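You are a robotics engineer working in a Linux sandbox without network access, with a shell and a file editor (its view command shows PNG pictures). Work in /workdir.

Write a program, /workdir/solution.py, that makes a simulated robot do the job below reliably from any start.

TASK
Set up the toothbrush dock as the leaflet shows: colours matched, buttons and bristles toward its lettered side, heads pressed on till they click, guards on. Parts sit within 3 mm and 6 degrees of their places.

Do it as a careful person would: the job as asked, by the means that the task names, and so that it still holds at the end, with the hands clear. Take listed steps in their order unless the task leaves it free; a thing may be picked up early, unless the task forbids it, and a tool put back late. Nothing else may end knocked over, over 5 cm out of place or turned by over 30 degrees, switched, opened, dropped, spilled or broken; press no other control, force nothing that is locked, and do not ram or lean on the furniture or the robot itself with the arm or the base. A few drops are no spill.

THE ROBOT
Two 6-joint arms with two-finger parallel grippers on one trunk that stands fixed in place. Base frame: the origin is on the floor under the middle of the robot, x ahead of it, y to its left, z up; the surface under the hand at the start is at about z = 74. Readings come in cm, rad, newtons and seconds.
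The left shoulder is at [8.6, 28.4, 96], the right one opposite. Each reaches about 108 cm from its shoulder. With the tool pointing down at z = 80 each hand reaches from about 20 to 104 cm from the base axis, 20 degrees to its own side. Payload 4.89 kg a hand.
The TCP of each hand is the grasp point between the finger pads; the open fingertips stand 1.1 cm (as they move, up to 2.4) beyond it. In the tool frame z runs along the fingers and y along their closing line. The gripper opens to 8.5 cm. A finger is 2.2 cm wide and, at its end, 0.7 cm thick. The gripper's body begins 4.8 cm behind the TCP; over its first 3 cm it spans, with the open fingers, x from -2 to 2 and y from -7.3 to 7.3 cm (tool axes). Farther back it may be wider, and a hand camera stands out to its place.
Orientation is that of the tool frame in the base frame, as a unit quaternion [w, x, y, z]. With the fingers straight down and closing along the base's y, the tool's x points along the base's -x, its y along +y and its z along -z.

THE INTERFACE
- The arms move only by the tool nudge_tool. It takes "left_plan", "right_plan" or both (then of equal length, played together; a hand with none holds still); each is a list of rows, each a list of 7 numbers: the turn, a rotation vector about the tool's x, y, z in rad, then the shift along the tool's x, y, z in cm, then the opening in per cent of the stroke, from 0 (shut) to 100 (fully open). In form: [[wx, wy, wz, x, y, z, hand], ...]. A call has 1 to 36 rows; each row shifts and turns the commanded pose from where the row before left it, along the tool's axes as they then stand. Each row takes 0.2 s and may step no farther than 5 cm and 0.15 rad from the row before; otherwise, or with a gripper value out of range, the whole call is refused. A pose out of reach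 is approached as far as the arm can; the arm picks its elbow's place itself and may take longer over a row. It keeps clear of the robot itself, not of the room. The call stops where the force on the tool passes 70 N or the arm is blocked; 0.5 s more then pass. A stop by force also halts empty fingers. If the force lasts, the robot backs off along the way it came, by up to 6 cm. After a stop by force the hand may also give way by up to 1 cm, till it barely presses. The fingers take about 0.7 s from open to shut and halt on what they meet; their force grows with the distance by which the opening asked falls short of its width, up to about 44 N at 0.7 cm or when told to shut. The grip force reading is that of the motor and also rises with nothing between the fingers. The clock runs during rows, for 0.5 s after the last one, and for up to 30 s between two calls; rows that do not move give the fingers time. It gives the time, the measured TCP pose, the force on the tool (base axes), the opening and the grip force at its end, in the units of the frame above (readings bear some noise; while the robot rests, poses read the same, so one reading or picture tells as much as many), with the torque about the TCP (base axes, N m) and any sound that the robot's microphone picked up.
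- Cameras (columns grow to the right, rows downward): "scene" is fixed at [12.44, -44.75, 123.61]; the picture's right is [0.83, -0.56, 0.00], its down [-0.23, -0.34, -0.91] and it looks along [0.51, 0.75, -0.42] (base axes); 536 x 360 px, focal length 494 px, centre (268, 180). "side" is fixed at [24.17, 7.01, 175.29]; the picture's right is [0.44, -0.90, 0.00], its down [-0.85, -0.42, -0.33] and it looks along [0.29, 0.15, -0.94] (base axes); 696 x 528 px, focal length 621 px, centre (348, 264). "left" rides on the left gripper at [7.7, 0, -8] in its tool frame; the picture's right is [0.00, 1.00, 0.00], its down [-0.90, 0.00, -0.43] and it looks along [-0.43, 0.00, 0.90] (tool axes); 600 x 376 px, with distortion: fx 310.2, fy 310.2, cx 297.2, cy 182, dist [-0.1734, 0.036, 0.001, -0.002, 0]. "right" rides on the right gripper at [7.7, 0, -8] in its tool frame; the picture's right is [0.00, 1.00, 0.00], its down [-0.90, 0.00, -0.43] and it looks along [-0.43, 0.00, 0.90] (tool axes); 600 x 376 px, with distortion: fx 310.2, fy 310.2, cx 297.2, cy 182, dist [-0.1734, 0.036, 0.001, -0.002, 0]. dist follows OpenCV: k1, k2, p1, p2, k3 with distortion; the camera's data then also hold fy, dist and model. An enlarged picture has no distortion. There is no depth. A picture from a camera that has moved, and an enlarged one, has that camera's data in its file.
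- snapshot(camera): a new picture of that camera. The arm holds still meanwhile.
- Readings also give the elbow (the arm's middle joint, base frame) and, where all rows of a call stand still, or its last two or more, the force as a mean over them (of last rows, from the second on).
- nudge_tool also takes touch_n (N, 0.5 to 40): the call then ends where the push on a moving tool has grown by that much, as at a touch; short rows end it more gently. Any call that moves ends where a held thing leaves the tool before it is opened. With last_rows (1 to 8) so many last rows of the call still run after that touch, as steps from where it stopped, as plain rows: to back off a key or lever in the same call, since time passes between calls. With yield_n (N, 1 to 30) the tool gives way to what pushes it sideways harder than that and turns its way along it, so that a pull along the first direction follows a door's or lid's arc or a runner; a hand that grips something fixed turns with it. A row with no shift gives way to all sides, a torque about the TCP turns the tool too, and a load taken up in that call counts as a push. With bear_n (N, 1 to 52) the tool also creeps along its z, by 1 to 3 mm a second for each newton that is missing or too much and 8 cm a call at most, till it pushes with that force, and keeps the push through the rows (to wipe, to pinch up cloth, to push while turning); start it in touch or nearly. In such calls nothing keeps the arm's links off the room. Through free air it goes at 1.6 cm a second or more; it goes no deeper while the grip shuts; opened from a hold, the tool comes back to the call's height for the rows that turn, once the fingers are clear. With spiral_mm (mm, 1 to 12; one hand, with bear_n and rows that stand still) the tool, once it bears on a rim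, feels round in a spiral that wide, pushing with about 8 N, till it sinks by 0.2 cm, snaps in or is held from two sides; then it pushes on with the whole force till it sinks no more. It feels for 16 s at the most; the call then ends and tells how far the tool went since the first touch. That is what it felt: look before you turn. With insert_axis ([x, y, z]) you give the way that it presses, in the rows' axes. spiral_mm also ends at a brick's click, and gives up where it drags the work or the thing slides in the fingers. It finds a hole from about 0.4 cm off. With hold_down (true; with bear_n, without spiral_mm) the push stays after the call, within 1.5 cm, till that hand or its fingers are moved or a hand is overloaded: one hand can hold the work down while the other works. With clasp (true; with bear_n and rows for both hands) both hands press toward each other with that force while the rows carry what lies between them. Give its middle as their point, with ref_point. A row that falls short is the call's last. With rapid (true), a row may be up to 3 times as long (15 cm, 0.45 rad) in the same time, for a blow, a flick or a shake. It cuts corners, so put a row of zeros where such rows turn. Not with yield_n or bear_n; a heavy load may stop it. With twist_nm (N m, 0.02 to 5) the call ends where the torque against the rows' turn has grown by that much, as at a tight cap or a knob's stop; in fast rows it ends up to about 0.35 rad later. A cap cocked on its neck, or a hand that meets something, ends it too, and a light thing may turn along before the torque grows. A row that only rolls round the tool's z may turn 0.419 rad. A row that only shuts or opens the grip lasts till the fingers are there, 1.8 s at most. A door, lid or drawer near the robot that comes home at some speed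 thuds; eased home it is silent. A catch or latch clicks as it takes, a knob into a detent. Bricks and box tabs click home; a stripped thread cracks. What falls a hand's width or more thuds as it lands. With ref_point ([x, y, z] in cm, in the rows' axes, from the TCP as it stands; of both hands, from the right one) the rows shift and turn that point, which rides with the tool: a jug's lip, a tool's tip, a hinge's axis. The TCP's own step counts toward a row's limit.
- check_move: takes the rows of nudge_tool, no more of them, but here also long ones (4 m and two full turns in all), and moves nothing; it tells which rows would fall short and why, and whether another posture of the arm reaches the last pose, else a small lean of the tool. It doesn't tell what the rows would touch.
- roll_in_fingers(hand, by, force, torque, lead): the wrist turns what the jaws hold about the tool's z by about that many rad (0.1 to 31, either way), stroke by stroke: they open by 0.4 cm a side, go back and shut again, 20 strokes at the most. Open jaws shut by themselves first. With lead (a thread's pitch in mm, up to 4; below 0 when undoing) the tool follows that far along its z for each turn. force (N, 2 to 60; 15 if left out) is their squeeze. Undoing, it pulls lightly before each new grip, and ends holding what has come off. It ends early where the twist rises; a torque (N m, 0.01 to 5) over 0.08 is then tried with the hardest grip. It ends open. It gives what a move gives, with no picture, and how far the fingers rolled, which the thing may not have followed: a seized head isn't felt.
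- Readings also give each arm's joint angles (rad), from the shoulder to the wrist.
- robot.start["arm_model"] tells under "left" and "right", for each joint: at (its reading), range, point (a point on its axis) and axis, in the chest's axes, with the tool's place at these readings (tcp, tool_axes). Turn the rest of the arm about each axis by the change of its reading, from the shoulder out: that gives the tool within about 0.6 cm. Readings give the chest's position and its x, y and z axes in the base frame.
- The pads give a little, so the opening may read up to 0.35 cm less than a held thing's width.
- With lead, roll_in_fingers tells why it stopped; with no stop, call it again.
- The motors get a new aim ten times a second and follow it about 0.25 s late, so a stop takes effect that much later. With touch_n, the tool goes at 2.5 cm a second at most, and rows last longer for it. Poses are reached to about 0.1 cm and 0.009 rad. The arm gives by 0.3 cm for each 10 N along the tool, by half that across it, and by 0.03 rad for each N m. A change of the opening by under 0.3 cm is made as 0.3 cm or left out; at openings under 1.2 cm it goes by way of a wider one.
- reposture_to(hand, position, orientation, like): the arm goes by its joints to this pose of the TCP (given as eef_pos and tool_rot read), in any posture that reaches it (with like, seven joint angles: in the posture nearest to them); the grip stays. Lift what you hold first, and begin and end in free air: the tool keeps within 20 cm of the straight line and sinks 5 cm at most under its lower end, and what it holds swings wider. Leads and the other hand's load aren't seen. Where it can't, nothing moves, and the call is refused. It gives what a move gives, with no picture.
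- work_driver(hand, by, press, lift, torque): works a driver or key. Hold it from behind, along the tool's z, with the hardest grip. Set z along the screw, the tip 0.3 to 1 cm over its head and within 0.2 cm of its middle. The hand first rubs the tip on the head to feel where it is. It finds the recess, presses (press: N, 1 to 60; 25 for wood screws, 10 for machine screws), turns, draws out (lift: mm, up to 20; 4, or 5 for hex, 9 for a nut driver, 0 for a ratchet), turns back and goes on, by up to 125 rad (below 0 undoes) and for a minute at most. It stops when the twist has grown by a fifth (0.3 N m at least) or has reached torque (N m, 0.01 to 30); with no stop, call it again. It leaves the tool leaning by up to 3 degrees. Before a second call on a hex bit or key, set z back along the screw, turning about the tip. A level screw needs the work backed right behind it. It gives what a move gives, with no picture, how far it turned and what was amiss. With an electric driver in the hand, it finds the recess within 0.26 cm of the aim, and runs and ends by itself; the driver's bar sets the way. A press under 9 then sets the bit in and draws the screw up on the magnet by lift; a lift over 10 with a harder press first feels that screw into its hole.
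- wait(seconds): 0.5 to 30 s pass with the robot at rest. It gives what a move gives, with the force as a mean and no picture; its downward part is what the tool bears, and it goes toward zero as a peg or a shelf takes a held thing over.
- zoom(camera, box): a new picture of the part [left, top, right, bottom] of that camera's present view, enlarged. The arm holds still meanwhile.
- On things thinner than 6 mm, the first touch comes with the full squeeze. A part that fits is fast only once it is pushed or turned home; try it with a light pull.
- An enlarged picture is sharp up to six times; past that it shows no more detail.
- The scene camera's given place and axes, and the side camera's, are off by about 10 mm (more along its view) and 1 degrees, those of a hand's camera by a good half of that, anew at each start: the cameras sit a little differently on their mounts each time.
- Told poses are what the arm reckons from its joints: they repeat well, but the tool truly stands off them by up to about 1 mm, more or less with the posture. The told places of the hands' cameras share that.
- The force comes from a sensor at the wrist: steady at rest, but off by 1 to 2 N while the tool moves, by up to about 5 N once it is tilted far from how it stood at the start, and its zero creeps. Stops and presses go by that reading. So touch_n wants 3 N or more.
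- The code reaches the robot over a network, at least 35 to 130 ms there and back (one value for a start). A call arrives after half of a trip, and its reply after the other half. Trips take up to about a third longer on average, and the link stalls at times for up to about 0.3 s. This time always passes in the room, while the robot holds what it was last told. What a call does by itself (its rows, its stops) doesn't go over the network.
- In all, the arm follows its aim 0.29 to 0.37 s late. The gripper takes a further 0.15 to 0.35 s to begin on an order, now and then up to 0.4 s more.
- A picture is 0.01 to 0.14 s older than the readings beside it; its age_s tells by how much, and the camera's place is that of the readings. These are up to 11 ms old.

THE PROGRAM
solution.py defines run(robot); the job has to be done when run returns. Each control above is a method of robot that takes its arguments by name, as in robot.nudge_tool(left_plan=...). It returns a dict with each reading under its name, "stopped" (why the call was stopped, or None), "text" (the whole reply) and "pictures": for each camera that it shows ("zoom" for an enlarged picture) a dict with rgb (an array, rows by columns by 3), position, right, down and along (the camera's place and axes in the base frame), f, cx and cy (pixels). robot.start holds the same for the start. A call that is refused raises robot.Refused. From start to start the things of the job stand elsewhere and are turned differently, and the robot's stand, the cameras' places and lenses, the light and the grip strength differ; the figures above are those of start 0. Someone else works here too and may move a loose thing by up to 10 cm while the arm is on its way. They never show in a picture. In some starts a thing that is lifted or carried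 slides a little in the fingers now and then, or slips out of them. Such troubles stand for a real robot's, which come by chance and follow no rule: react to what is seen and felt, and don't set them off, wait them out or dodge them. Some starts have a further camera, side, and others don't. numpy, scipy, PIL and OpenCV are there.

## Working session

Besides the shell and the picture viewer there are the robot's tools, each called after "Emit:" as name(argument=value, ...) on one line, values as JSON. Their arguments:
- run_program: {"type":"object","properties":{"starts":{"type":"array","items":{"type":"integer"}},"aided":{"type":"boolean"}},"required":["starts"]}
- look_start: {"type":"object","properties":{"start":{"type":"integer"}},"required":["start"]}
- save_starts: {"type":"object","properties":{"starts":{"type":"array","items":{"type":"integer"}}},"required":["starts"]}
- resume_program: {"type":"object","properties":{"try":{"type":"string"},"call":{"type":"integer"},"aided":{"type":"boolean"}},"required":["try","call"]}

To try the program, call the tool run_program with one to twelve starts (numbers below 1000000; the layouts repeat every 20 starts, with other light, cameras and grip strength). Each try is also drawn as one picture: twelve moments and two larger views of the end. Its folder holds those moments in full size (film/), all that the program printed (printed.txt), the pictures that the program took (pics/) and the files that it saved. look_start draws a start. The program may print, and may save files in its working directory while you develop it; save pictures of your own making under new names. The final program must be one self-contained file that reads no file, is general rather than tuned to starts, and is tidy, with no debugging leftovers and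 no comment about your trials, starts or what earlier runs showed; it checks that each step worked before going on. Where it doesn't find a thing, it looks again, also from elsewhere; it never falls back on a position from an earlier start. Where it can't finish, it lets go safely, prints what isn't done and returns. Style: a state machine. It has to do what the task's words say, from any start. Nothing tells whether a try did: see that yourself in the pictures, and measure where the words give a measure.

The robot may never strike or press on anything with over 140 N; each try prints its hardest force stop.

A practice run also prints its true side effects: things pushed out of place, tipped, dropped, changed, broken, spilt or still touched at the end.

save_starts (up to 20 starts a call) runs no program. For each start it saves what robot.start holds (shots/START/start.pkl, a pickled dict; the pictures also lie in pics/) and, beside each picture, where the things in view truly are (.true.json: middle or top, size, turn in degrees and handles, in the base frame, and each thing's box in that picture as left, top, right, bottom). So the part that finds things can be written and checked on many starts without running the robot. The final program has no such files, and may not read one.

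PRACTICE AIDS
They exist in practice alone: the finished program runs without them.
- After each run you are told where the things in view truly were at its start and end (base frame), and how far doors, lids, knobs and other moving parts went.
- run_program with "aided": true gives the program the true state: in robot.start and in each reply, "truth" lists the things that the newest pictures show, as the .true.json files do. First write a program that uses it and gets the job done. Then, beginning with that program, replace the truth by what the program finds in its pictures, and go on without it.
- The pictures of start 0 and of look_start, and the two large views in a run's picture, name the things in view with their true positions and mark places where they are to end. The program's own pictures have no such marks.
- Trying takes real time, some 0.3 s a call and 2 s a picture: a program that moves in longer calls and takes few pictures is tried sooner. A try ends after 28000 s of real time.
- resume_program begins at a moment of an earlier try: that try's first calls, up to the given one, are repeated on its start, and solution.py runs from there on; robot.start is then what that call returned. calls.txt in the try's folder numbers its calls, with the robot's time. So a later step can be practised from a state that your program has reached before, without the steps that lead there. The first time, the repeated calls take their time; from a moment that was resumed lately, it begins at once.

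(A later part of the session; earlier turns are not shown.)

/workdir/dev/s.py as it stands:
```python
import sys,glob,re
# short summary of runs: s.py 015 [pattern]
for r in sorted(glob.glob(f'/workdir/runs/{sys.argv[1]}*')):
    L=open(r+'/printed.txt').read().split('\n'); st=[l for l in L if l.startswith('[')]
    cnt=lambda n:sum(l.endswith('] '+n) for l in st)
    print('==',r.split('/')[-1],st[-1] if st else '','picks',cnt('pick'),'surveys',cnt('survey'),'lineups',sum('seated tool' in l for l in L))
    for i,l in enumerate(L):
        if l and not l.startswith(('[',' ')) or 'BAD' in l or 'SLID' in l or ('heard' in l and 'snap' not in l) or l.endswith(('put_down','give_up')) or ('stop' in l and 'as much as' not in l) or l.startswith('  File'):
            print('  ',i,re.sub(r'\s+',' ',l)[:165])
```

```bash
cd /workdir; python3 dev/s.py 018 | grep -v "Not done" | cut -c1-175 | head -130
```

```text
== 018_start13 [748 t1694 cpu134] finish picks 20 surveys 3 lineups 16
   136 pick: the fingers did not close on the orange ring
   144  #45 recognise orange ring [61.85 71.54 74.22] y0.0 t0.1 d[-1.16 -1.36 0.24] e0.04 ev-81 BAD | T[ 1.85 9.16 -0.22] y-196 t0
   187  #60 recognise head [58.75 36.13 77.62] y106.4 t0.0 d[-1.47 1.62 -0.3 ] e0.17 ev-33 BAD | T[ 10.37 -29.57 -3.01] y-182 t0
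   188  #61 recognise head [50.79 35.39 77.58] y178.0 t0.0 d[-1.62 0.64 -0.35] e0.06 ev-44 BAD | T[ 18.52 -28.59 -2.96] y-182 t0
   189  #62 recognise head [54.4 39.12 77.43] y-3.7 t0.0 d[-0.09 -1.13 -0.49] e0.05 ev-78 BAD | T[ 14.49 -32.32 -2.82] y-182 t0
   190  #63 recognise head [48.31 36.25 78.22] y-49.9 t94.7 d[-0.2 -0.2 -0.84] e0.33 ev94 BAD | T[ 18.17 -32.1 0.71] y-182 t0
   192  #65 recognise head [63.57 32.38 77.77] y98.2 t0.0 d[-0.88 1.6 -0.16] e0.18 ev-26 BAD | T[ 5.53 -25.8 -3.15] y-182 t0
   193  #66 recognise head [54.92 31.43 77.6 ] y-179.5 t0.0 d[-1.73 0.43 -0.32] e0.16 ev3 BAD | T[ 14.38 -24.63 -2.99] y-182 t0
   194  #67 recognise head [54.35 35.86 77.77] y-23.2 t0.0 d[-0.6 0.78 -0.15] e0.15 ev-0 BAD | T[ 14.5 -28.98 -3.16] y-182 t0
   195  #68 recognise head [72.88 45.29 74.24] y-178.8 t89.8 d[ 1.2 0.23 -0.43] e0.38 ev83 BAD | T[ -3.6 -42.27 3.9 ] y-182 t0
   196  #69 recognise head [57.9 27.45 78.27] y174.9 t0.0 d[-1.76 -0.05 0.34] e0.16 ev-5 BAD | T[ 11.41 -20.65 -3.65] y-182 t0
   262 take_stock: no head is found
   270  #90 recognise head [52.88 41.78 78.28] y115.2 t0.0 d[-0.17 1.52 0.36] e0.11 ev-18 BAD | T[ 9.52 -12.32 11.23] y47 t0
   271  #91 recognise head [55.4 36.43 78.21] y159.6 t0.0 d[-0.55 0.74 0.29] e0.09 ev-32 BAD | T[ 7.15 -6.79 11.3 ] y47 t0
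   272  #92 recognise head [60.11 31.08 77.63] y-55.4 t0.0 d[-0.69 -1.15 -0.3 ] e0.20 ev-17 BAD | T[ 2.04 -1.15 11.89] y47 t0
   273  #93 recognise head [64.67 27.1 77.52] y-56.4 t0.0 d[ 0.37 -0.64 -0.4 ] e0.18 ev-14 BAD | T[ 1.98 -1.16 11.99] y48 t0
   274  #94 recognise head [53.9 43.15 78.41] y-158.6 t91.0 d[-0.17 1.16 -0.43] e0.13 ev24 BAD | T[ 7. -10.01 15.21] y47 t0
   275  #95 recognise head [52.94 32.09 78.18] y172.8 t0.0 d[ 1.02 -0.91 0.25] e0.12 ev-46 BAD | T[ 9.58 -2.39 11.34] y47 t0
   276  #96 recognise head [54.33 31.03 78.27] y57.1 t0.0 d[-1.22 1.52 0.34] e0.13 ev-16 BAD | T[ 7.82 -1.57 11.25] y47 t0
   371 [655 t1466 cpu110] put_down
   383 [675 t1519 cpu122] put_down
   396 [698 t1573 cpu127] put_down
== 018_start17 [673 t1536 cpu214] finish picks 13 surveys 14 lineups 7
   94  #31 approach purple ring [59.63 46.03 74.68] y0.0 t0.3 d[-0.17 0.53 0. ] e0.02 ev-44 BAD | T[-3.34 -5.33 -0.08] y-14 t0
   95 approach: the purple ring is not where it was
   163 pick: the fingers did not close on the purple ring
   177 pick: the fingers did not close on the purple ring
   189  #55 approach purple ring [66.35 41.54 74.69] y-0.0 t0.5 d[0.03 0.05 0. ] e0.37 ev8 BAD | T[ 0.04 0.05 -0.09] y-156 t0
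   190 approach: the purple ring is not where it was
   204 pick: the fingers did not close on the purple ring
   216  #61 approach purple ring [66.43 41.44 74.7 ] y0.0 t0.2 d[ 0.06 -0.01 -0. ] e0.32 ev-0 BAD | T[ 0.07 0.06 -0.09] y-156 t0
   217 approach: the purple ring is not where it was
   229  #64 approach purple ring [66.43 41.45 74.71] y-0.0 t0.8 d[ 0.07 -0. -0. ] e0.33 ev1 BAD | T[ 0.07 0.05 -0.11] y-156 t0
   230 approach: the purple ring is not where it was
   244 pick: the fingers did not close on the purple ring
   256  #70 approach purple ring [66.51 41.44 74.7 ] y-0.0 t0.2 d[0.04 0.03 0. ] e0.32 ev0 BAD | T[ 0.09 0.06 -0.09] y-156 t0
   257 approach: the purple ring is not where it was
   269  #73 approach purple ring [66.51 41.44 74.7 ] y-0.0 t0.3 d[ 0.05 0.03 -0. ] e0.32 ev1 BAD | T[ 0.09 0.06 -0.09] y-156 t0
   270 approach: the purple ring is not where it was
   284 pick: the fingers did not close on the purple ring
   296  #79 approach purple ring [66.82 41.51 74.64] y-0.0 t0.4 d[ 0.04 0.04 -0. ] e0.37 ev8 BAD | T[ 0.08 -0.01 -0.03] y-157 t0
   297 approach: the purple ring is not where it was
   309  #82 approach purple ring [66.79 41.49 74.71] y-0.0 t0.7 d[0.05 0.04 0. ] e0.31 ev0 BAD | T[ 0.1 0.01 -0.1 ] y-157 t0
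   310 approach: the purple ring is not where it was
   328  #86 SLID purple ring [66.21 23.58 94.51] y69.2 t17.8 d[ 0.67 -0.13 1.28] e0.44 ev1 | T[-0.13 -0.37 -1.49] y-84 t7
   330  #87 measure_seat purple handle [65.99 22.96 75.29] y-66.2 t0.0 d[ 0.26 -0.74 0. ] e0.08 ev-43 BAD | T[-0.19 0.82 -0.12] y-67 t0
   331 insert: the purple handle is not where it was
   333 [669 t1520 cpu214] give_up
   335 give_up: the table is not felt
== 018_start4 [810 t1811 cpu138] finish picks 16 surveys 5 lineups 17
   87  #31 approach orange handle [77.36 43.82 74.63] y-178.7 t0.0 d[-0.47 -0.32 -0. ] e0.06 ev-48 BAD | T[ 0.18 -0.82 0.04] y-182 t9
   88 approach: the orange handle is not where it was
   96  #33 recognise orange handle [77.57 42.37 74.57] y153.7 t0.0 d[ 0.2 -0.63 0.23] e0.32 ev15 BAD | T[0.01 0.63 0.1 ] y-182 t9
   97  #34 recognise orange handle [47.65 77.16 73.96] y14.3 t0.0 d[-1.06 -1.34 -0.37] e-0.09 ev-155 BAD | T[ 29.77 -34.16 0.71] y-182 t9
   98  #35 recognise orange handle [46.51 75.32 74.07] y30.7 t0.0 d[-0.71 -1.18 -0.27] e-0.08 ev-151 BAD | T[ 30.92 -32.32 0.6 ] y-182 t9
   99  #36 recognise orange handle [46.64 64.19 74.06] y30.4 t0.0 d[-1.08 -0.81 -0.27] e0.00 ev-111 BAD | T[ 30.79 -21.19 0.61] y-182 t9
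   100  #37 recognise orange handle [57.36 67.59 74.03] y30.2 t0.0 d[-1.36 -0.66 -0.31] e0.05 ev-123 BAD | T[ 20.07 -24.59 0.64] y-182 t9
   101  #38 recognise orange handle [88.5 46.86 75.4 ] y114.6 t90.3 d[-0.29 -0.8 -0.27] e0.08 ev-61 BAD | T[-3.81 -1.07 7.37] y-182 t9
   102  #39 recognise orange handle [47.82 67.28 74.08] y32.1 t0.0 d[-0.65 -0.22 -0.26] e0.02 ev-117 BAD | T[ 29.61 -24.28 0.59] y-182 t9
   103  #40 recognise orange handle [77.51 42.3 74.6 ] y148.6 t0.0 d[-1.35 1.3 0.26] e0.27 ev-13 BAD | T[0.06 0.7 0.07] y-182 t9
   104  #41 recognise orange handle [77.89 40.28 75.97] y-12.9 t91.2 d[ 0.16 -0.21 0.16] e0.23 ev-32 BAD | T[-1.84 -5.06 6.95] y-182 t9
   105  #42 recognise orange handle [57.83 21.74 74.62] y-92.1 t0.0 d[1.29 1.19 0.28] e0.05 ev-126 BAD | T[4.17 0.81 0.55] y-261 t0
   106  #43 recognise orange handle [75.52 44.54 76.02] y58.7 t89.8 d[ 0.51 -1.31 0.35] e0.05 ev-86 BAD | T[-4.67 2.19 6.76] y-182 t9
   107  #44 recognise orange handle [46.02 63.16 74.01] y30.7 t0.0 d[-0.45 0.41 -0.32] e0.01 ev-107 BAD | T[ 31.41 -20.16 0.66] y-182 t9
   108 take_stock: no handle is found
   116  #46 recognise orange handle [77.53 42.32 74.58] y151.0 t0.0 d[ 0.16 -0.68 0.25] e0.25 ev-4 BAD | T[0.05 0.68 0.09] y-182 t9
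   117  #47 recognise orange handle [76.99 42.36 76.11] y131.2 t89.8 d[1.18 0.86 0.37] e0.07 ev-88 BAD | T[-4.89 -3.12 6.63] y-182 t0
   118 take_stock: the arm fell short
   228  #82 recognise head [75.86 25.35 77.48] y101.5 t0.0 d[-1.34 1.09 -0.46] e0.07 ev-43 BAD | T[ -1.36 -22.59 -2.86] y-171 t0
   230  #84 recognise head [60.13 17.74 78.14] y23.1 t85.7 d[-0.12 -0.42 -0.28] e0.32 ev88 BAD | T[ 15.2 -18.39 0.14] y-171 t0
   231  #85 recognise head [76.87 21.32 77.55] y-9.7 t0.0 d[ 1.4 -0.93 -0.39] e0.15 ev-26 BAD | T[ -2.6 -18.32 -2.94] y-171 t0
   232  #86 recognise head [61.86 26.46 78.2 ] y29.1 t0.0 d[-0.34 1.33 0.26] e0.16 ev14 BAD | T[ 12.39 -23.58 -3.58] y-171 t0
   234  #88 recognise head [74.68 25.25 78.06] y139.1 t0.0 d[-1.73 -0.81 0.12] e0.19 ev-27 BAD | T[ 0.04 -22.44 -3.44] y-171 t0
   236  #90 recognise head [63.16 20.75 77.58] y-11.0 t0.0 d[-0.05 0.75 -0.36] e0.14 ev-21 BAD | T[ 11.1 -17.75 -2.96] y-171 t0
   237  #91 recognise head [74. 21.08 77.69] y-92.8 t87.7 d[-1.31 -0.98 -0.46] e0.20 ev53 BAD | T[ -3.28 -18.02 0.32] y-171 t0
   238  #92 recognise head [72.29 28.5 78.2 ] y-12.9 t0.0 d[-1.17 1.25 0.26] e0.25 ev38 BAD | T[ 1.98 -25.5 -3.58] y-171 t0
   239  #93 recognise head [60.37 20.46 77.67] y10.6 t0.0 d[ 1.15 0.71 -0.26] e-0.02 ev-46 BAD | T[ 13.9 -17.46 -3.06] y-171 t0
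   306 take_stock: no head is found
   314  #114 recognise head [68.21 20.84 77.57] y-41.7 t0.0 d[ 1.48 -1.1 -0.36] e0.08 ev-41 BAD | T[-0.53 3.05 11.94] y-260 t0
   315  #115 recognise head [77.38 29.71 78.22] y170.0 t0.0 d[0.7 0.21 0.28] e0.15 ev4 BAD | T[-9.25 -6.01 11.3 ] y-260 t0
   316  #116 recognise head [72.72 27.88 77.5 ] y52.1 t0.0 d[ 0.2 0.11 -0.43] e0.22 ev7 BAD | T[-4.99 -4.41 12.01] y-260 t0
   317  #117 recognise head [67. 27.11 77.68] y49.7 t0.0 d[-0.51 -0.42 -0.25] e0.22 ev0 BAD | T[ 0.72 -3.63 11.83] y-260 t0
   318  #118 recognise head [58.91 23.76 74.09] y116.6 t0.0 d[-0.14 1.51 -0.25] e-0.01 ev-79 BAD | T[ 3.19 -1.41 15.42] y-261 t0
   319  #119 recognise head [65.5 26.8 77.83] y-83.9 t91.6 d[-0.06 0.61 -0.72] e0.25 ev61 BAD | T[ 0.23 -3.51 15.48] y-261 t0
   320  #120 recognise head [63.41 27.81 78.24] y3.2 t0.0 d[-1.32 1.06 0.3 ] e0.23 ev-15 BAD | T[-1.62 -5.21 11.28] y-261 t0
   321  #121 recognise head [69.66 20.48 77.63] y149.4 t0.0 d[ 0.22 1.37 -0.31] e0.15 ev2 BAD | T[-1.52 3.08 11.89] y-260 t0
   322  #122 recognise head [74.14 23.26 78.35] y-133.7 t0.0 d[-0. 0.8 0.41] e0.12 ev22 BAD | T[-6.04 0.65 11.17] y-260 t0
   323  #123 recognise head [35.2 66.7 74.57] y60.8 t0.0 d[-1.37 -1.05 0.23] e-0.01 ev-153 BAD | T[ 26.67 -44.35 14.95] y-261 t0
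   324  #124 recognise head [70.4 23.29 78.23] y-41.1 t0.0 d[-1.33 -1.15 0.29] e0.14 ev-56 BAD | T[-2.72 0.6 11.29] y-260 t0
   365  #140 SLID guard [62.14 22.97 99.17] y99.6 t2.7 d[ 0.08 -0.03 -0.17] e0.69 ev32 | T[-0.13 0.09 0.06] y-260 t1
   385  #146 SLID guard [68.16 23.94 99.27] y99.7 t1.8 d[ 0.08 -0.02 -0.17] e0.76 ev39 | T[-0.15 0.03 0.06] y-80 t0
== 018_start5 [541 t1265 cpu132] finish picks 5 surveys 14 lineups 10
   43 carry: there is no clear way
   122  #41 SLID blue handle [61.96 3.62 78.76] y-34.3 t0.2 d[ 0.06 0.04 -0.53] e0.69 ev39 | T[-0.23 -0.21 1.01] y-57 t0
   132  #47 SLID blue handle [62.42 3.53 79.36] y-36.2 t1.5 d[ 0.15 0.07 -0.08] e0.79 ev42 | T[-0.28 -0.11 1.03] y-75 t1
   143  #53 SLID blue handle [62.62 3.49 78.77] y-33.5 t1.7 d[ 0.14 0.02 -0.43] e0.72 ev36 | T[-0.26 -0.05 1.52] y-91 t1
   149  #57 SLID blue handle [61.61 3.74 79.59] y-76.6 t2.2 d[-0.21 0.08 0.23] e0.81 ev37 | T[0.01 0.01 1.3 ] y-110 t0
   156  #61 SLID blue handle [62.42 3.58 79.4 ] y-55.5 t2.5 d[0.2 0.01 0.09] e0.80 ev38 | T[-0.38 -0.09 1.1 ] y-86 t2
   189 [257 t601 cpu58] put_down
   190 put_down: the table is not felt
   198 [281 t662 cpu64] put_down
   199 put_down: the table is not felt
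   207 [305 t720 cpu70] put_down
   208 put_down: the table is not felt
   216 [329 t775 cpu76] put_down
   217 put_down: the table is not felt
   225 [353 t835 cpu82] put_down
   226 put_down: the table is not felt
   234 [377 t894 cpu88] put_down
   235 put_down: the table is not felt
   240  #84 measure_dock dock [72.28 9.56 77.52] y-46.0 t0.0 d[ 0.28 -1.19 -0. ] e0.05 ev-104 BAD | T[-2.98 -0.76 0.08] y-53 t0
   241 measure_dock: the dock is not where it seemed to be
   249 [422 t990 cpu101] put_down
   250 put_down: the table is not felt
   258 [446 t1048 cpu107] put_down
   259 put_down: the table is not felt
   264  #87 measure_dock dock [72.34 9.43 77.52] y-47.9 t0.0 d[ 0.34 -1.32 0. ] e0.03 ev-92 BAD | T[-3.04 -0.63 0.08] y-53 t0
   265 measure_dock: the dock is not where it seemed to be
   273 [491 t1144 cpu120] put_down
   274 put_down: the table is not felt
   282 [515 t1202 cpu125] put_down
   283 put_down: the table is not felt
   288  #90 measure_dock dock [72.55 9.61 77.52] y-48.0 t0.0 d[ 0.55 -1.14 -0. ] e0.06 ev-98 BAD | T[-3.25 -0.81 0.08] y-53 t0
   289 measure_dock: the dock is not where it seemed to be
   291 [537 t1245 cpu132] give_up
   292 give_up: the table is not felt
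```

```bash
cd /workdir && wc -l src/* && cat build.sh && cat src/a_*.py src/b_*.py
```

```text
   68 src/a_geometry.py
  126 src/b_shapes.py
  205 src/d_arm.py
  359 src/e_vision.py
  141 src/f_survey.py
  115 src/g_plan.py
  189 src/h_bench.py
  405 src/i_job.py
 1608 total
#!/bin/bash
# build.sh [extra dev files] -> solution.py
cd /workdir; cat src/[a-z]_*.py "$@" > solution.py; cp solution.py dev/sol.py; python3 -m py_compile solution.py
"""Sets up the toothbrush dock as its leaflet shows.

The left arm does the work and finds everything with its own hand camera. Lengths are in cm and
angles in degrees; a pose is a 4x4 matrix in the base frame. A part's own frame has its origin in
the middle of its underside, z up its axis and x toward its button or bristles.
"""
from collections import Counter, defaultdict, namedtuple
from dataclasses import dataclass
from functools import cached_property, lru_cache
from itertools import islice, product

import cv2
import numpy as np
from numpy.linalg import inv, norm
from scipy.optimize import least_squares
from scipy.spatial import ConvexHull
from scipy.spatial.transform import Rotation

# ------------------------------------------------------------------------------------ geometry

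UP = np.array([0.0, 0.0, 1.0])


def frame(position=(0, 0, 0), rotation=np.eye(3)):
    pose = np.eye(4)
    pose[:3, :3], pose[:3, 3] = rotation, position
    return pose


def shift(x=0.0, y=0.0, z=0.0):
    return frame((x, y, z))


def twist(step):
    """The pose for a shift (first three numbers) and a rotation vector in rad (last three)."""
    return frame(step[:3], cv2.Rodrigues(np.array(step[3:], float))[0])


def untwist(pose):
    return np.r_[pose[:3, 3], Rotation.from_matrix(pose[:3, :3]).as_rotvec()]


def turn(axis, degrees):
    step = np.zeros(6)
    step[3 + "xyz".index(axis)] = np.radians(degrees)
    return twist(step)


def placed(pose, points):
    return np.asarray(points, float) @ pose[:3, :3].T + pose[:3, 3]


def heading(pose):
    return np.degrees(np.arctan2(pose[1, 0], pose[0, 0]))


def wrapped(degrees):
    return (degrees + 180) % 360 - 180


def unit(vectors):
    return vectors / np.maximum(norm(vectors, axis=-1, keepdims=True), 1e-9)


def ramp(value, zero, one):
    return np.clip((value - zero) / (one - zero), 0, 1)


# -------------------------------------------------------------------------------------- shapes

COLOURS = ("blue", "green", "orange", "purple")  # left to right, seen from the lettered side
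STEPS = ("handle", "ring", "head", "guard")      # the leaflet's order
COLOURED = ("handle", "ring")
STANDS = {"handle": "holder", "head": "peg"}     # what these parts stand on in their trays
TABLE, TRAY = 74.0, 0.6
DOCK_HEIGHT, SOCKET_DEPTH, SOCKET_MARK = 3.6, 2.4, 2.145
# The dock's frame lies in the middle of its top, with x toward the lettered side.
SOCKETS = {colour: np.array([0.0, 6.0 * n - 9.0, 0.0]) for n, colour in enumerate(COLOURS)}
# Where each part belongs, from the floor of its socket.
SEATS = {"handle": shift(), "ring": shift(z=13.5), "head": shift(z=14.3),
         "guard": shift(x=0.38, z=19.8)}


class Piece:
    """A convex piece of a thing. A flat one is only a marking: it hides nothing."""

    def __init__(self, points, colour=None, flat=False):
        self.points, self.colour = np.asarray(points, float), colour
        self.planes = None if flat else np.unique(ConvexHull(points).equations.round(4), axis=0)


def lathe(*profile, count=32):
    """Points of a body of revolution from (radius, height) pairs."""
    angles = np.linspace(0, 2 * np.pi, count, endpoint=False)
    return np.array([(r * np.cos(a), r * np.sin(a), z) for r, z in profile for a in angles])


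def block(x, y, z, rounding=0.0):
    """Points of a box from its extents along the three axes."""
    if not rounding:
        return np.array(list(product(x, y, z)), float)
    core = block(*[(low + rounding, high - rounding) for low, high in (x, y, z)])
    ball = unit(np.array([d for d in product((-1.0, 0.0, 1.0), repeat=3) if any(d)]))
    points = (core[:, None] + rounding * ball).reshape(-1, 3)
    return points[ConvexHull(points).vertices]


def forward(points, y, z):
    """Lays a body of revolution along x, with its axis at y and z."""
    return placed(shift(0, y, z) @ turn("y", 90), points)


@lru_cache(None)
def shape(kind, colour=None):
    if kind == "dock":
        mark = lathe((SOCKET_MARK, 0), count=48)
        return [Piece(mark + SOCKETS[c], "pale " + c, flat=True) for c in COLOURS]
    if kind == "handle":
        button = forward(lathe((0.5, 1.39)), 0, 8.8)
        rim = np.c_[np.sqrt(1.31 ** 2 - button[:, 1] ** 2), button[:, 1:]]
        return [Piece(lathe((1.3, 0), (1.31, 10.5), (1.05, 13.48)), colour),
                Piece(lathe((0.5, 13.48), (0.5, 14.17), (0.42, 14.27)), "white"),
                Piece(lathe((0.21, 14.22), (0.21, 16.11), (0.15, 16.26), count=16)),
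                Piece(np.vstack([button, rim]), "white")]
    if kind == "ring":
        return [Piece(lathe((0.92, 0), (0.97, 0.05), (0.97, 0.74), (0.92, 0.79)), colour),
                Piece(lathe((0.63, 0.79)), flat=True)]
    if kind == "ringed handle":
        return shape("handle", colour) + [Piece(placed(SEATS["ring"], piece.points), piece.colour, piece.planes is None)
                                          for piece in shape("ring", colour)]
    if kind == "head":
        tuft = lathe((0.12, 0.15), (0.12, 1.13), count=12)
        tufts = [Piece(np.vstack([forward(tuft, y, z) for z in (5.64, 7.34)]), c)
                 for y, c in ((-0.37, "white"), (0, "blue"), (0.37, "white"))]
        return [Piece(lathe((0.735, 0), (0.735, 2.33), (0.37, 3.55)), "white"),
                Piece(lathe((0.37, 3.0), (0.29, 5.8), count=16), "white"),
                Piece(block((-0.37, 0.24), (-0.62, 0.62), (5.44, 7.57), 0.25), "white")] + tufts
    shell = block((-1.03, 1.03), (-0.88, 0.88), (-0.26, 2.35), 0.26)
    return [Piece(np.maximum(shell, (-9, -9, 0)), "yellow"),
            Piece(block((-0.83, 0.83), (-0.68, 0.68), (0, 0)), flat=True)]


def column(radius, low, high, x=0.0):
    """Balls (x, y, z, radius) that fill an upright cylinder."""
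    heights = np.linspace(low, high, int((high - low) / max(radius, 0.5)) + 2)
    return [(x, 0, z, radius) for z in heights]


BALLS = {"handle": np.array(column(1.4, 1.0, 12.6) + column(0.55, 13.8, 15.9)),
         "ring": np.array([(0, 0, 0.4, 1.05)]),
         "head": np.array(column(0.8, 0.6, 5.0) + column(0.9, 6.0, 7.1, 0.4)),
         "guard": np.array([(0, 0, 1.15, 1.45)]),
         "holder": np.array([(0, 0, 0.5, 2.1)]),
         "peg": np.array(column(0.3, 0.3, 2.0)),
         "dock": np.array([(x, y, -1.5, 2.0) for x in (-3, 0, 3) for y in range(-11, 12, 2)])}


def balls_of(kind, pose):
    return np.c_[placed(pose, BALLS[kind][:, :3]), BALLS[kind][:, 3]]


@dataclass(eq=False)
class Part:
    kind: str
    colour: str
    pose: np.ndarray

    @property
    def shape(self):
        return shape(self.kind, self.colour)

    @property
    def points(self):
        return placed(self.pose, np.vstack([piece.points for piece in self.shape]))

    @property
    def middle(self):
        return (self.points.min(0) + self.points.max(0)) / 2

    @property
    def floor(self):
        return self.points[:, 2].min()

    @property
    def upright(self):
        return self.pose[2, 2] > 0.97

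    def at(self, pose):
        return Part(self.kind, self.colour, pose)

    def __str__(self):
        return f"{self.colour} {self.kind}" if self.colour else self.kind
```

```bash
cd /workdir && cat src/c_*.py src/d_*.py
```

```text
# ----------------------------------------------------------------------------------------- arm

SHOULDER = np.array([6.0, 42.0, 96.0])
UPPER_ARM, FOREARM, WRIST_ASIDE, WRIST_BACK, HAND = 42.5, 39.2, 13.4, 10.0, 24.2
STROKE = 8.5
CABINET = (74.0, 128.0)  # the links stay short of this x or below this z, clear of the wall cabinet
DOWN = np.diag([1.0, -1.0, -1.0, 1.0])  # fingers down, camera toward +x


class Trouble(Exception):
    """A step did not work out."""


def fingertip(gap):
    """How far the fingertips stand beyond the TCP."""
    return np.interp(gap, (0, 1.2, 2.6, 4.2, 6.4, 8.5), (2.37, 2.41, 2.37, 2.21, 1.78, 1.08))


def hand_boxes(gap):
    """Boxes (x, y and z extents in the tool frame) round the half of the hand at positive y."""
    side, tip = gap / 2, fingertip(gap)
    return np.array([[(-1.1, 1.1), (side, side + 0.75), (tip - 3.8, tip)],
                     [(-1.1, 1.1), (side, side + 1.4), (tip - 3.8, tip - 0.6)],
                     [(-1.5, 1.5), (side, side + 2.3), (tip - 4.5, tip - 3.0)],
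                     [(-2.0, 2.0), (side, side + 3.3), (tip - 6.2, tip - 4.1)],
                     [(-2.0, 2.0), (0, side / 2 + 5.3), (-6.5, tip - 6.2)],
                     [(-2.0, 2.0), (0, 7.3), (-9.8, -5.6)],
                     [(-4.0, 4.0), (0, 4.4), (-HAND, -6.3)],
                     [(3.0, 10.5), (0, 2.8), (-12.0, -6.0)]])


def wrist_axes(tcp, along):
    """The wrist's centre, the normal of the arm's plane and the axis of the wrist's middle joint."""
    wrist = tcp - HAND * along
    x, y = (wrist - SHOULDER)[:, :2].T
    swing = np.arctan2(y, x) + np.arcsin(np.minimum(WRIST_ASIDE / np.hypot(x, y), 1))
    left = np.c_[-np.sin(swing), np.cos(swing), 0 * swing]
    return wrist, left, unit(np.cross(along, left))


def posture(poses):
    """For tool poses: whether the arm reaches them, the wrist's roll and points along the links."""
    across, along, tcp = poses[:, :3, 0], poses[:, :3, 2], poses[:, :3, 3]
    wrist, left, out = wrist_axes(tcp, along)
    roll = np.arctan2((across * np.cross(out, along)).sum(1), -(across * out).sum(1))
    knuckle = wrist - WRIST_BACK * out
    forearm_end = knuckle + WRIST_ASIDE * left
    span, toward = norm(forearm_end - SHOULDER, axis=1), unit(forearm_end - SHOULDER)
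    ahead = np.minimum((span ** 2 + UPPER_ARM ** 2 - FOREARM ** 2) / (2 * span), UPPER_ARM)[:, None]
    elbow = SHOULDER + ahead * toward + np.sqrt(UPPER_ARM ** 2 - ahead ** 2) * np.cross(toward, left)
    bones = ((forearm_end, elbow, 8), (knuckle, forearm_end, 3), (wrist, knuckle, 3))
    links = np.stack([a + (b - a) * n / count for a, b, count in bones for n in range(count)], 1)
    reached = ((span < UPPER_ARM + FOREARM - 1.0) & (span > 22) & (abs(roll) < 2.9)
               & (abs((along * left).sum(1)) < 0.8)
               & ((forearm_end - SHOULDER) * np.cross(left, UP) > 0)[:, 0]
               & (links[..., ::2] < CABINET).any(2).all(1))
    return reached, roll, links


def between(start, end, step=2.0, step_turn=0.1):
    """Poses along the straight way to the end; the wrist rolls the way that its range allows."""
    roll = posture(np.array([start, end]))[1]
    lean = np.arccos(np.clip(start[:3, 2] @ end[:3, 2], -1, 1))
    way = norm(end[:3, 3] - start[:3, 3])
    count = int(max(way / step, (abs(roll[1] - roll[0]) + 1.5 * lean + way / 40) / step_turn)) + 1
    share = np.arange(1, count + 1)[:, None] / count
    tcp = start[:3, 3] + share * (end[:3, 3] - start[:3, 3])
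    along = unit(start[:3, 2] + share * (end[:3, 2] - start[:3, 2]))
    out, roll = wrist_axes(tcp, along)[2], roll[0] + share * (roll[1] - roll[0])
    across = np.sin(roll) * np.cross(out, along) - np.cos(roll) * out
    poses = np.tile(np.eye(4), (count, 1, 1))
    poses[:, :3] = np.stack([across, np.cross(along, across), along, tcp], 2)
    return poses


def clearance(poses, gap, balls, floor, load=None):
    """How far hand, arm and load (balls in the tool frame) stay from the balls, for each pose.

    It is far below zero where a pose is out of reach or the hand meets the floor.
    """
    poses = np.asarray(poses).reshape(-1, 4, 4)
    reached, _, links = posture(poses)
    boxes = hand_boxes(gap)
    corners = np.array([block(x, (-y[1], y[1]), z) for x, y, z in boxes])
    lowest = np.einsum("nj,bcj->nbc", poses[:, 2, :3], corners).min(2) + poses[:, 2, 3:]
    spare = np.r_[0.08, 0.08, np.full(len(boxes) - 2, 1.55)]
    reached &= (lowest - spare > floor).all(1) & (links[..., 2].min(1) > floor + 8)
    room = np.full(len(poses), -9.0)
    for n in np.flatnonzero(reached):
        local = (balls[:, :3] - poses[n, :3, 3]) @ poses[n, :3, :3]
        folded = np.c_[local[:, 0], abs(local[:, 1]), local[:, 2]][:, None]
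        outside = np.maximum(np.maximum(boxes[..., 0] - folded, folded - boxes[..., 1]), 0)
        gaps = [norm(outside, axis=2), norm(balls[:, None, :3] - links[n], axis=2) - 5.2]
        if load is not None:
            gaps.append(norm(local[:, None] - load[:, :3], axis=2) - load[:, 3])
        room[n] = (np.hstack(gaps).min(1) - balls[:, 3]).min()
    return room


def raised(pose, height):
    """The pose lifted to a height, and drawn toward the shoulder if it is then out of reach."""
    pose = shift(z=max(height - pose[2, 3], 0)) @ pose
    inward = frame(np.r_[unit((SHOULDER - pose[:3, 3])[:2]), 0])
    for _ in range(15):
        if posture(pose[None])[0][0]:
            break
        pose = inward @ pose
    return pose


def tool_pose(reply, side="left"):
    w, x, y, z = reply[side + "_tool_rot"]
    return frame(reply[side + "_eef_pos"], Rotation.from_quat([x, y, z, w]).as_matrix())


class Arm:
    """Moves the left arm, and keeps track of the pose that it was last told to take."""

    def __init__(self, robot):
        self.robot, self.reply = robot, robot.start
        self.aim, self.opening, self.sounds = self.pose, 100.0, []

    @property
    def pose(self):
        return tool_pose(self.reply)

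    @property
    def gap(self):
        return self.reply["left_finger_gap"]

    @property
    def push(self):
        """The upward force on the tool."""
        return self.reply["left_force"][2]

    def park_other(self):
        """Draws the right hand back from the table."""
        start = tool_pose(self.reply, "right")
        way = start[:3, :3].T @ (np.array([24.0, -21.0, 118.0]) - start[:3, 3])
        count = int(norm(way) / 3) + 1
        self.reply = self.robot.nudge_tool(right_plan=[[0, 0, 0, *(way / count).tolist(), 100]] * count)

    def play(self, poses, **options):
        """Runs through the poses. Gives the reason if the robot stopped on the way."""
        rows = []
        for pose in poses:
            step = untwist(inv(self.aim) @ pose).tolist()
            rows.append(step[3:] + step[:3] + [self.opening])
            self.aim = pose
        for first in range(0, len(rows), 36):
            self.reply = self.robot.nudge_tool(left_plan=rows[first:first + 36], **options)
            self.sounds.append(self.reply.get("heard") or "")
            if self.reply["stopped"]:
                self.aim = self.pose
                return self.reply["stopped"]
        return None

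    def move(self, *goals, step=3.0, **options):
        """Goes straight from goal to goal, with a short rest at each."""
        poses = [self.aim]
        for goal in goals:
            poses += [*between(poses[-1], goal, step, 0.12), goal]
        stopped = self.play(poses[1:], **options)
        if stopped:
            raise Trouble(stopped)
        miss, give = untwist(inv(self.aim) @ self.pose), 1 + norm(self.reply["left_force"]) / 15
        if norm(miss[:3]) > 0.7 * give or norm(miss[3:]) > 0.05 * give:
            self.aim = self.pose
            raise Trouble("the arm fell short")

    def withdraw(self, height):
        """Rises to a height; if the arm can't do so straight, it returns to the posture it began in."""
        self.aim = self.pose
        try:
            self.move(raised(self.aim, height), step=2)
        except Trouble:
            start = self.robot.start
            self.reply = self.robot.reposture_to(hand="left", position=start["left_eef_pos"],
                                                 orientation=start["left_tool_rot"], like=start["left_joint angles"])
            self.aim = self.pose

    def lower(self, depth, step=0.2, touch=4.0):
        """Goes straight down till it touches. Gives whether it did."""
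        stopped = self.play(between(self.aim, shift(z=-depth) @ self.aim, step), touch_n=touch)
        if stopped and "left the tool" in stopped:
            raise Trouble(stopped)
        return bool(stopped)

    def press(self, force):
        """Pushes down, little by little, till something clicks or the force is reached; then eases off."""
        rest, self.sounds = self.push, []
        for _ in range(24):
            self.move(shift(z=-0.2) @ self.aim)
            clicked = any("snap" in sound or "click" in sound for sound in self.sounds)
            if self.push - rest > (18 if clicked else force):
                break
        self.move(shift(z=self.pose[2, 3] - self.aim[2, 3]) @ self.aim, step=0.3)
        return clicked

    def grip(self, gap):
        self.opening = float(np.clip(100 * gap / STROKE, 0, 100))
        self.play([self.aim])
        self.play([self.aim] * 2)

cat: 'src/c_*.py': No such file or directory
```

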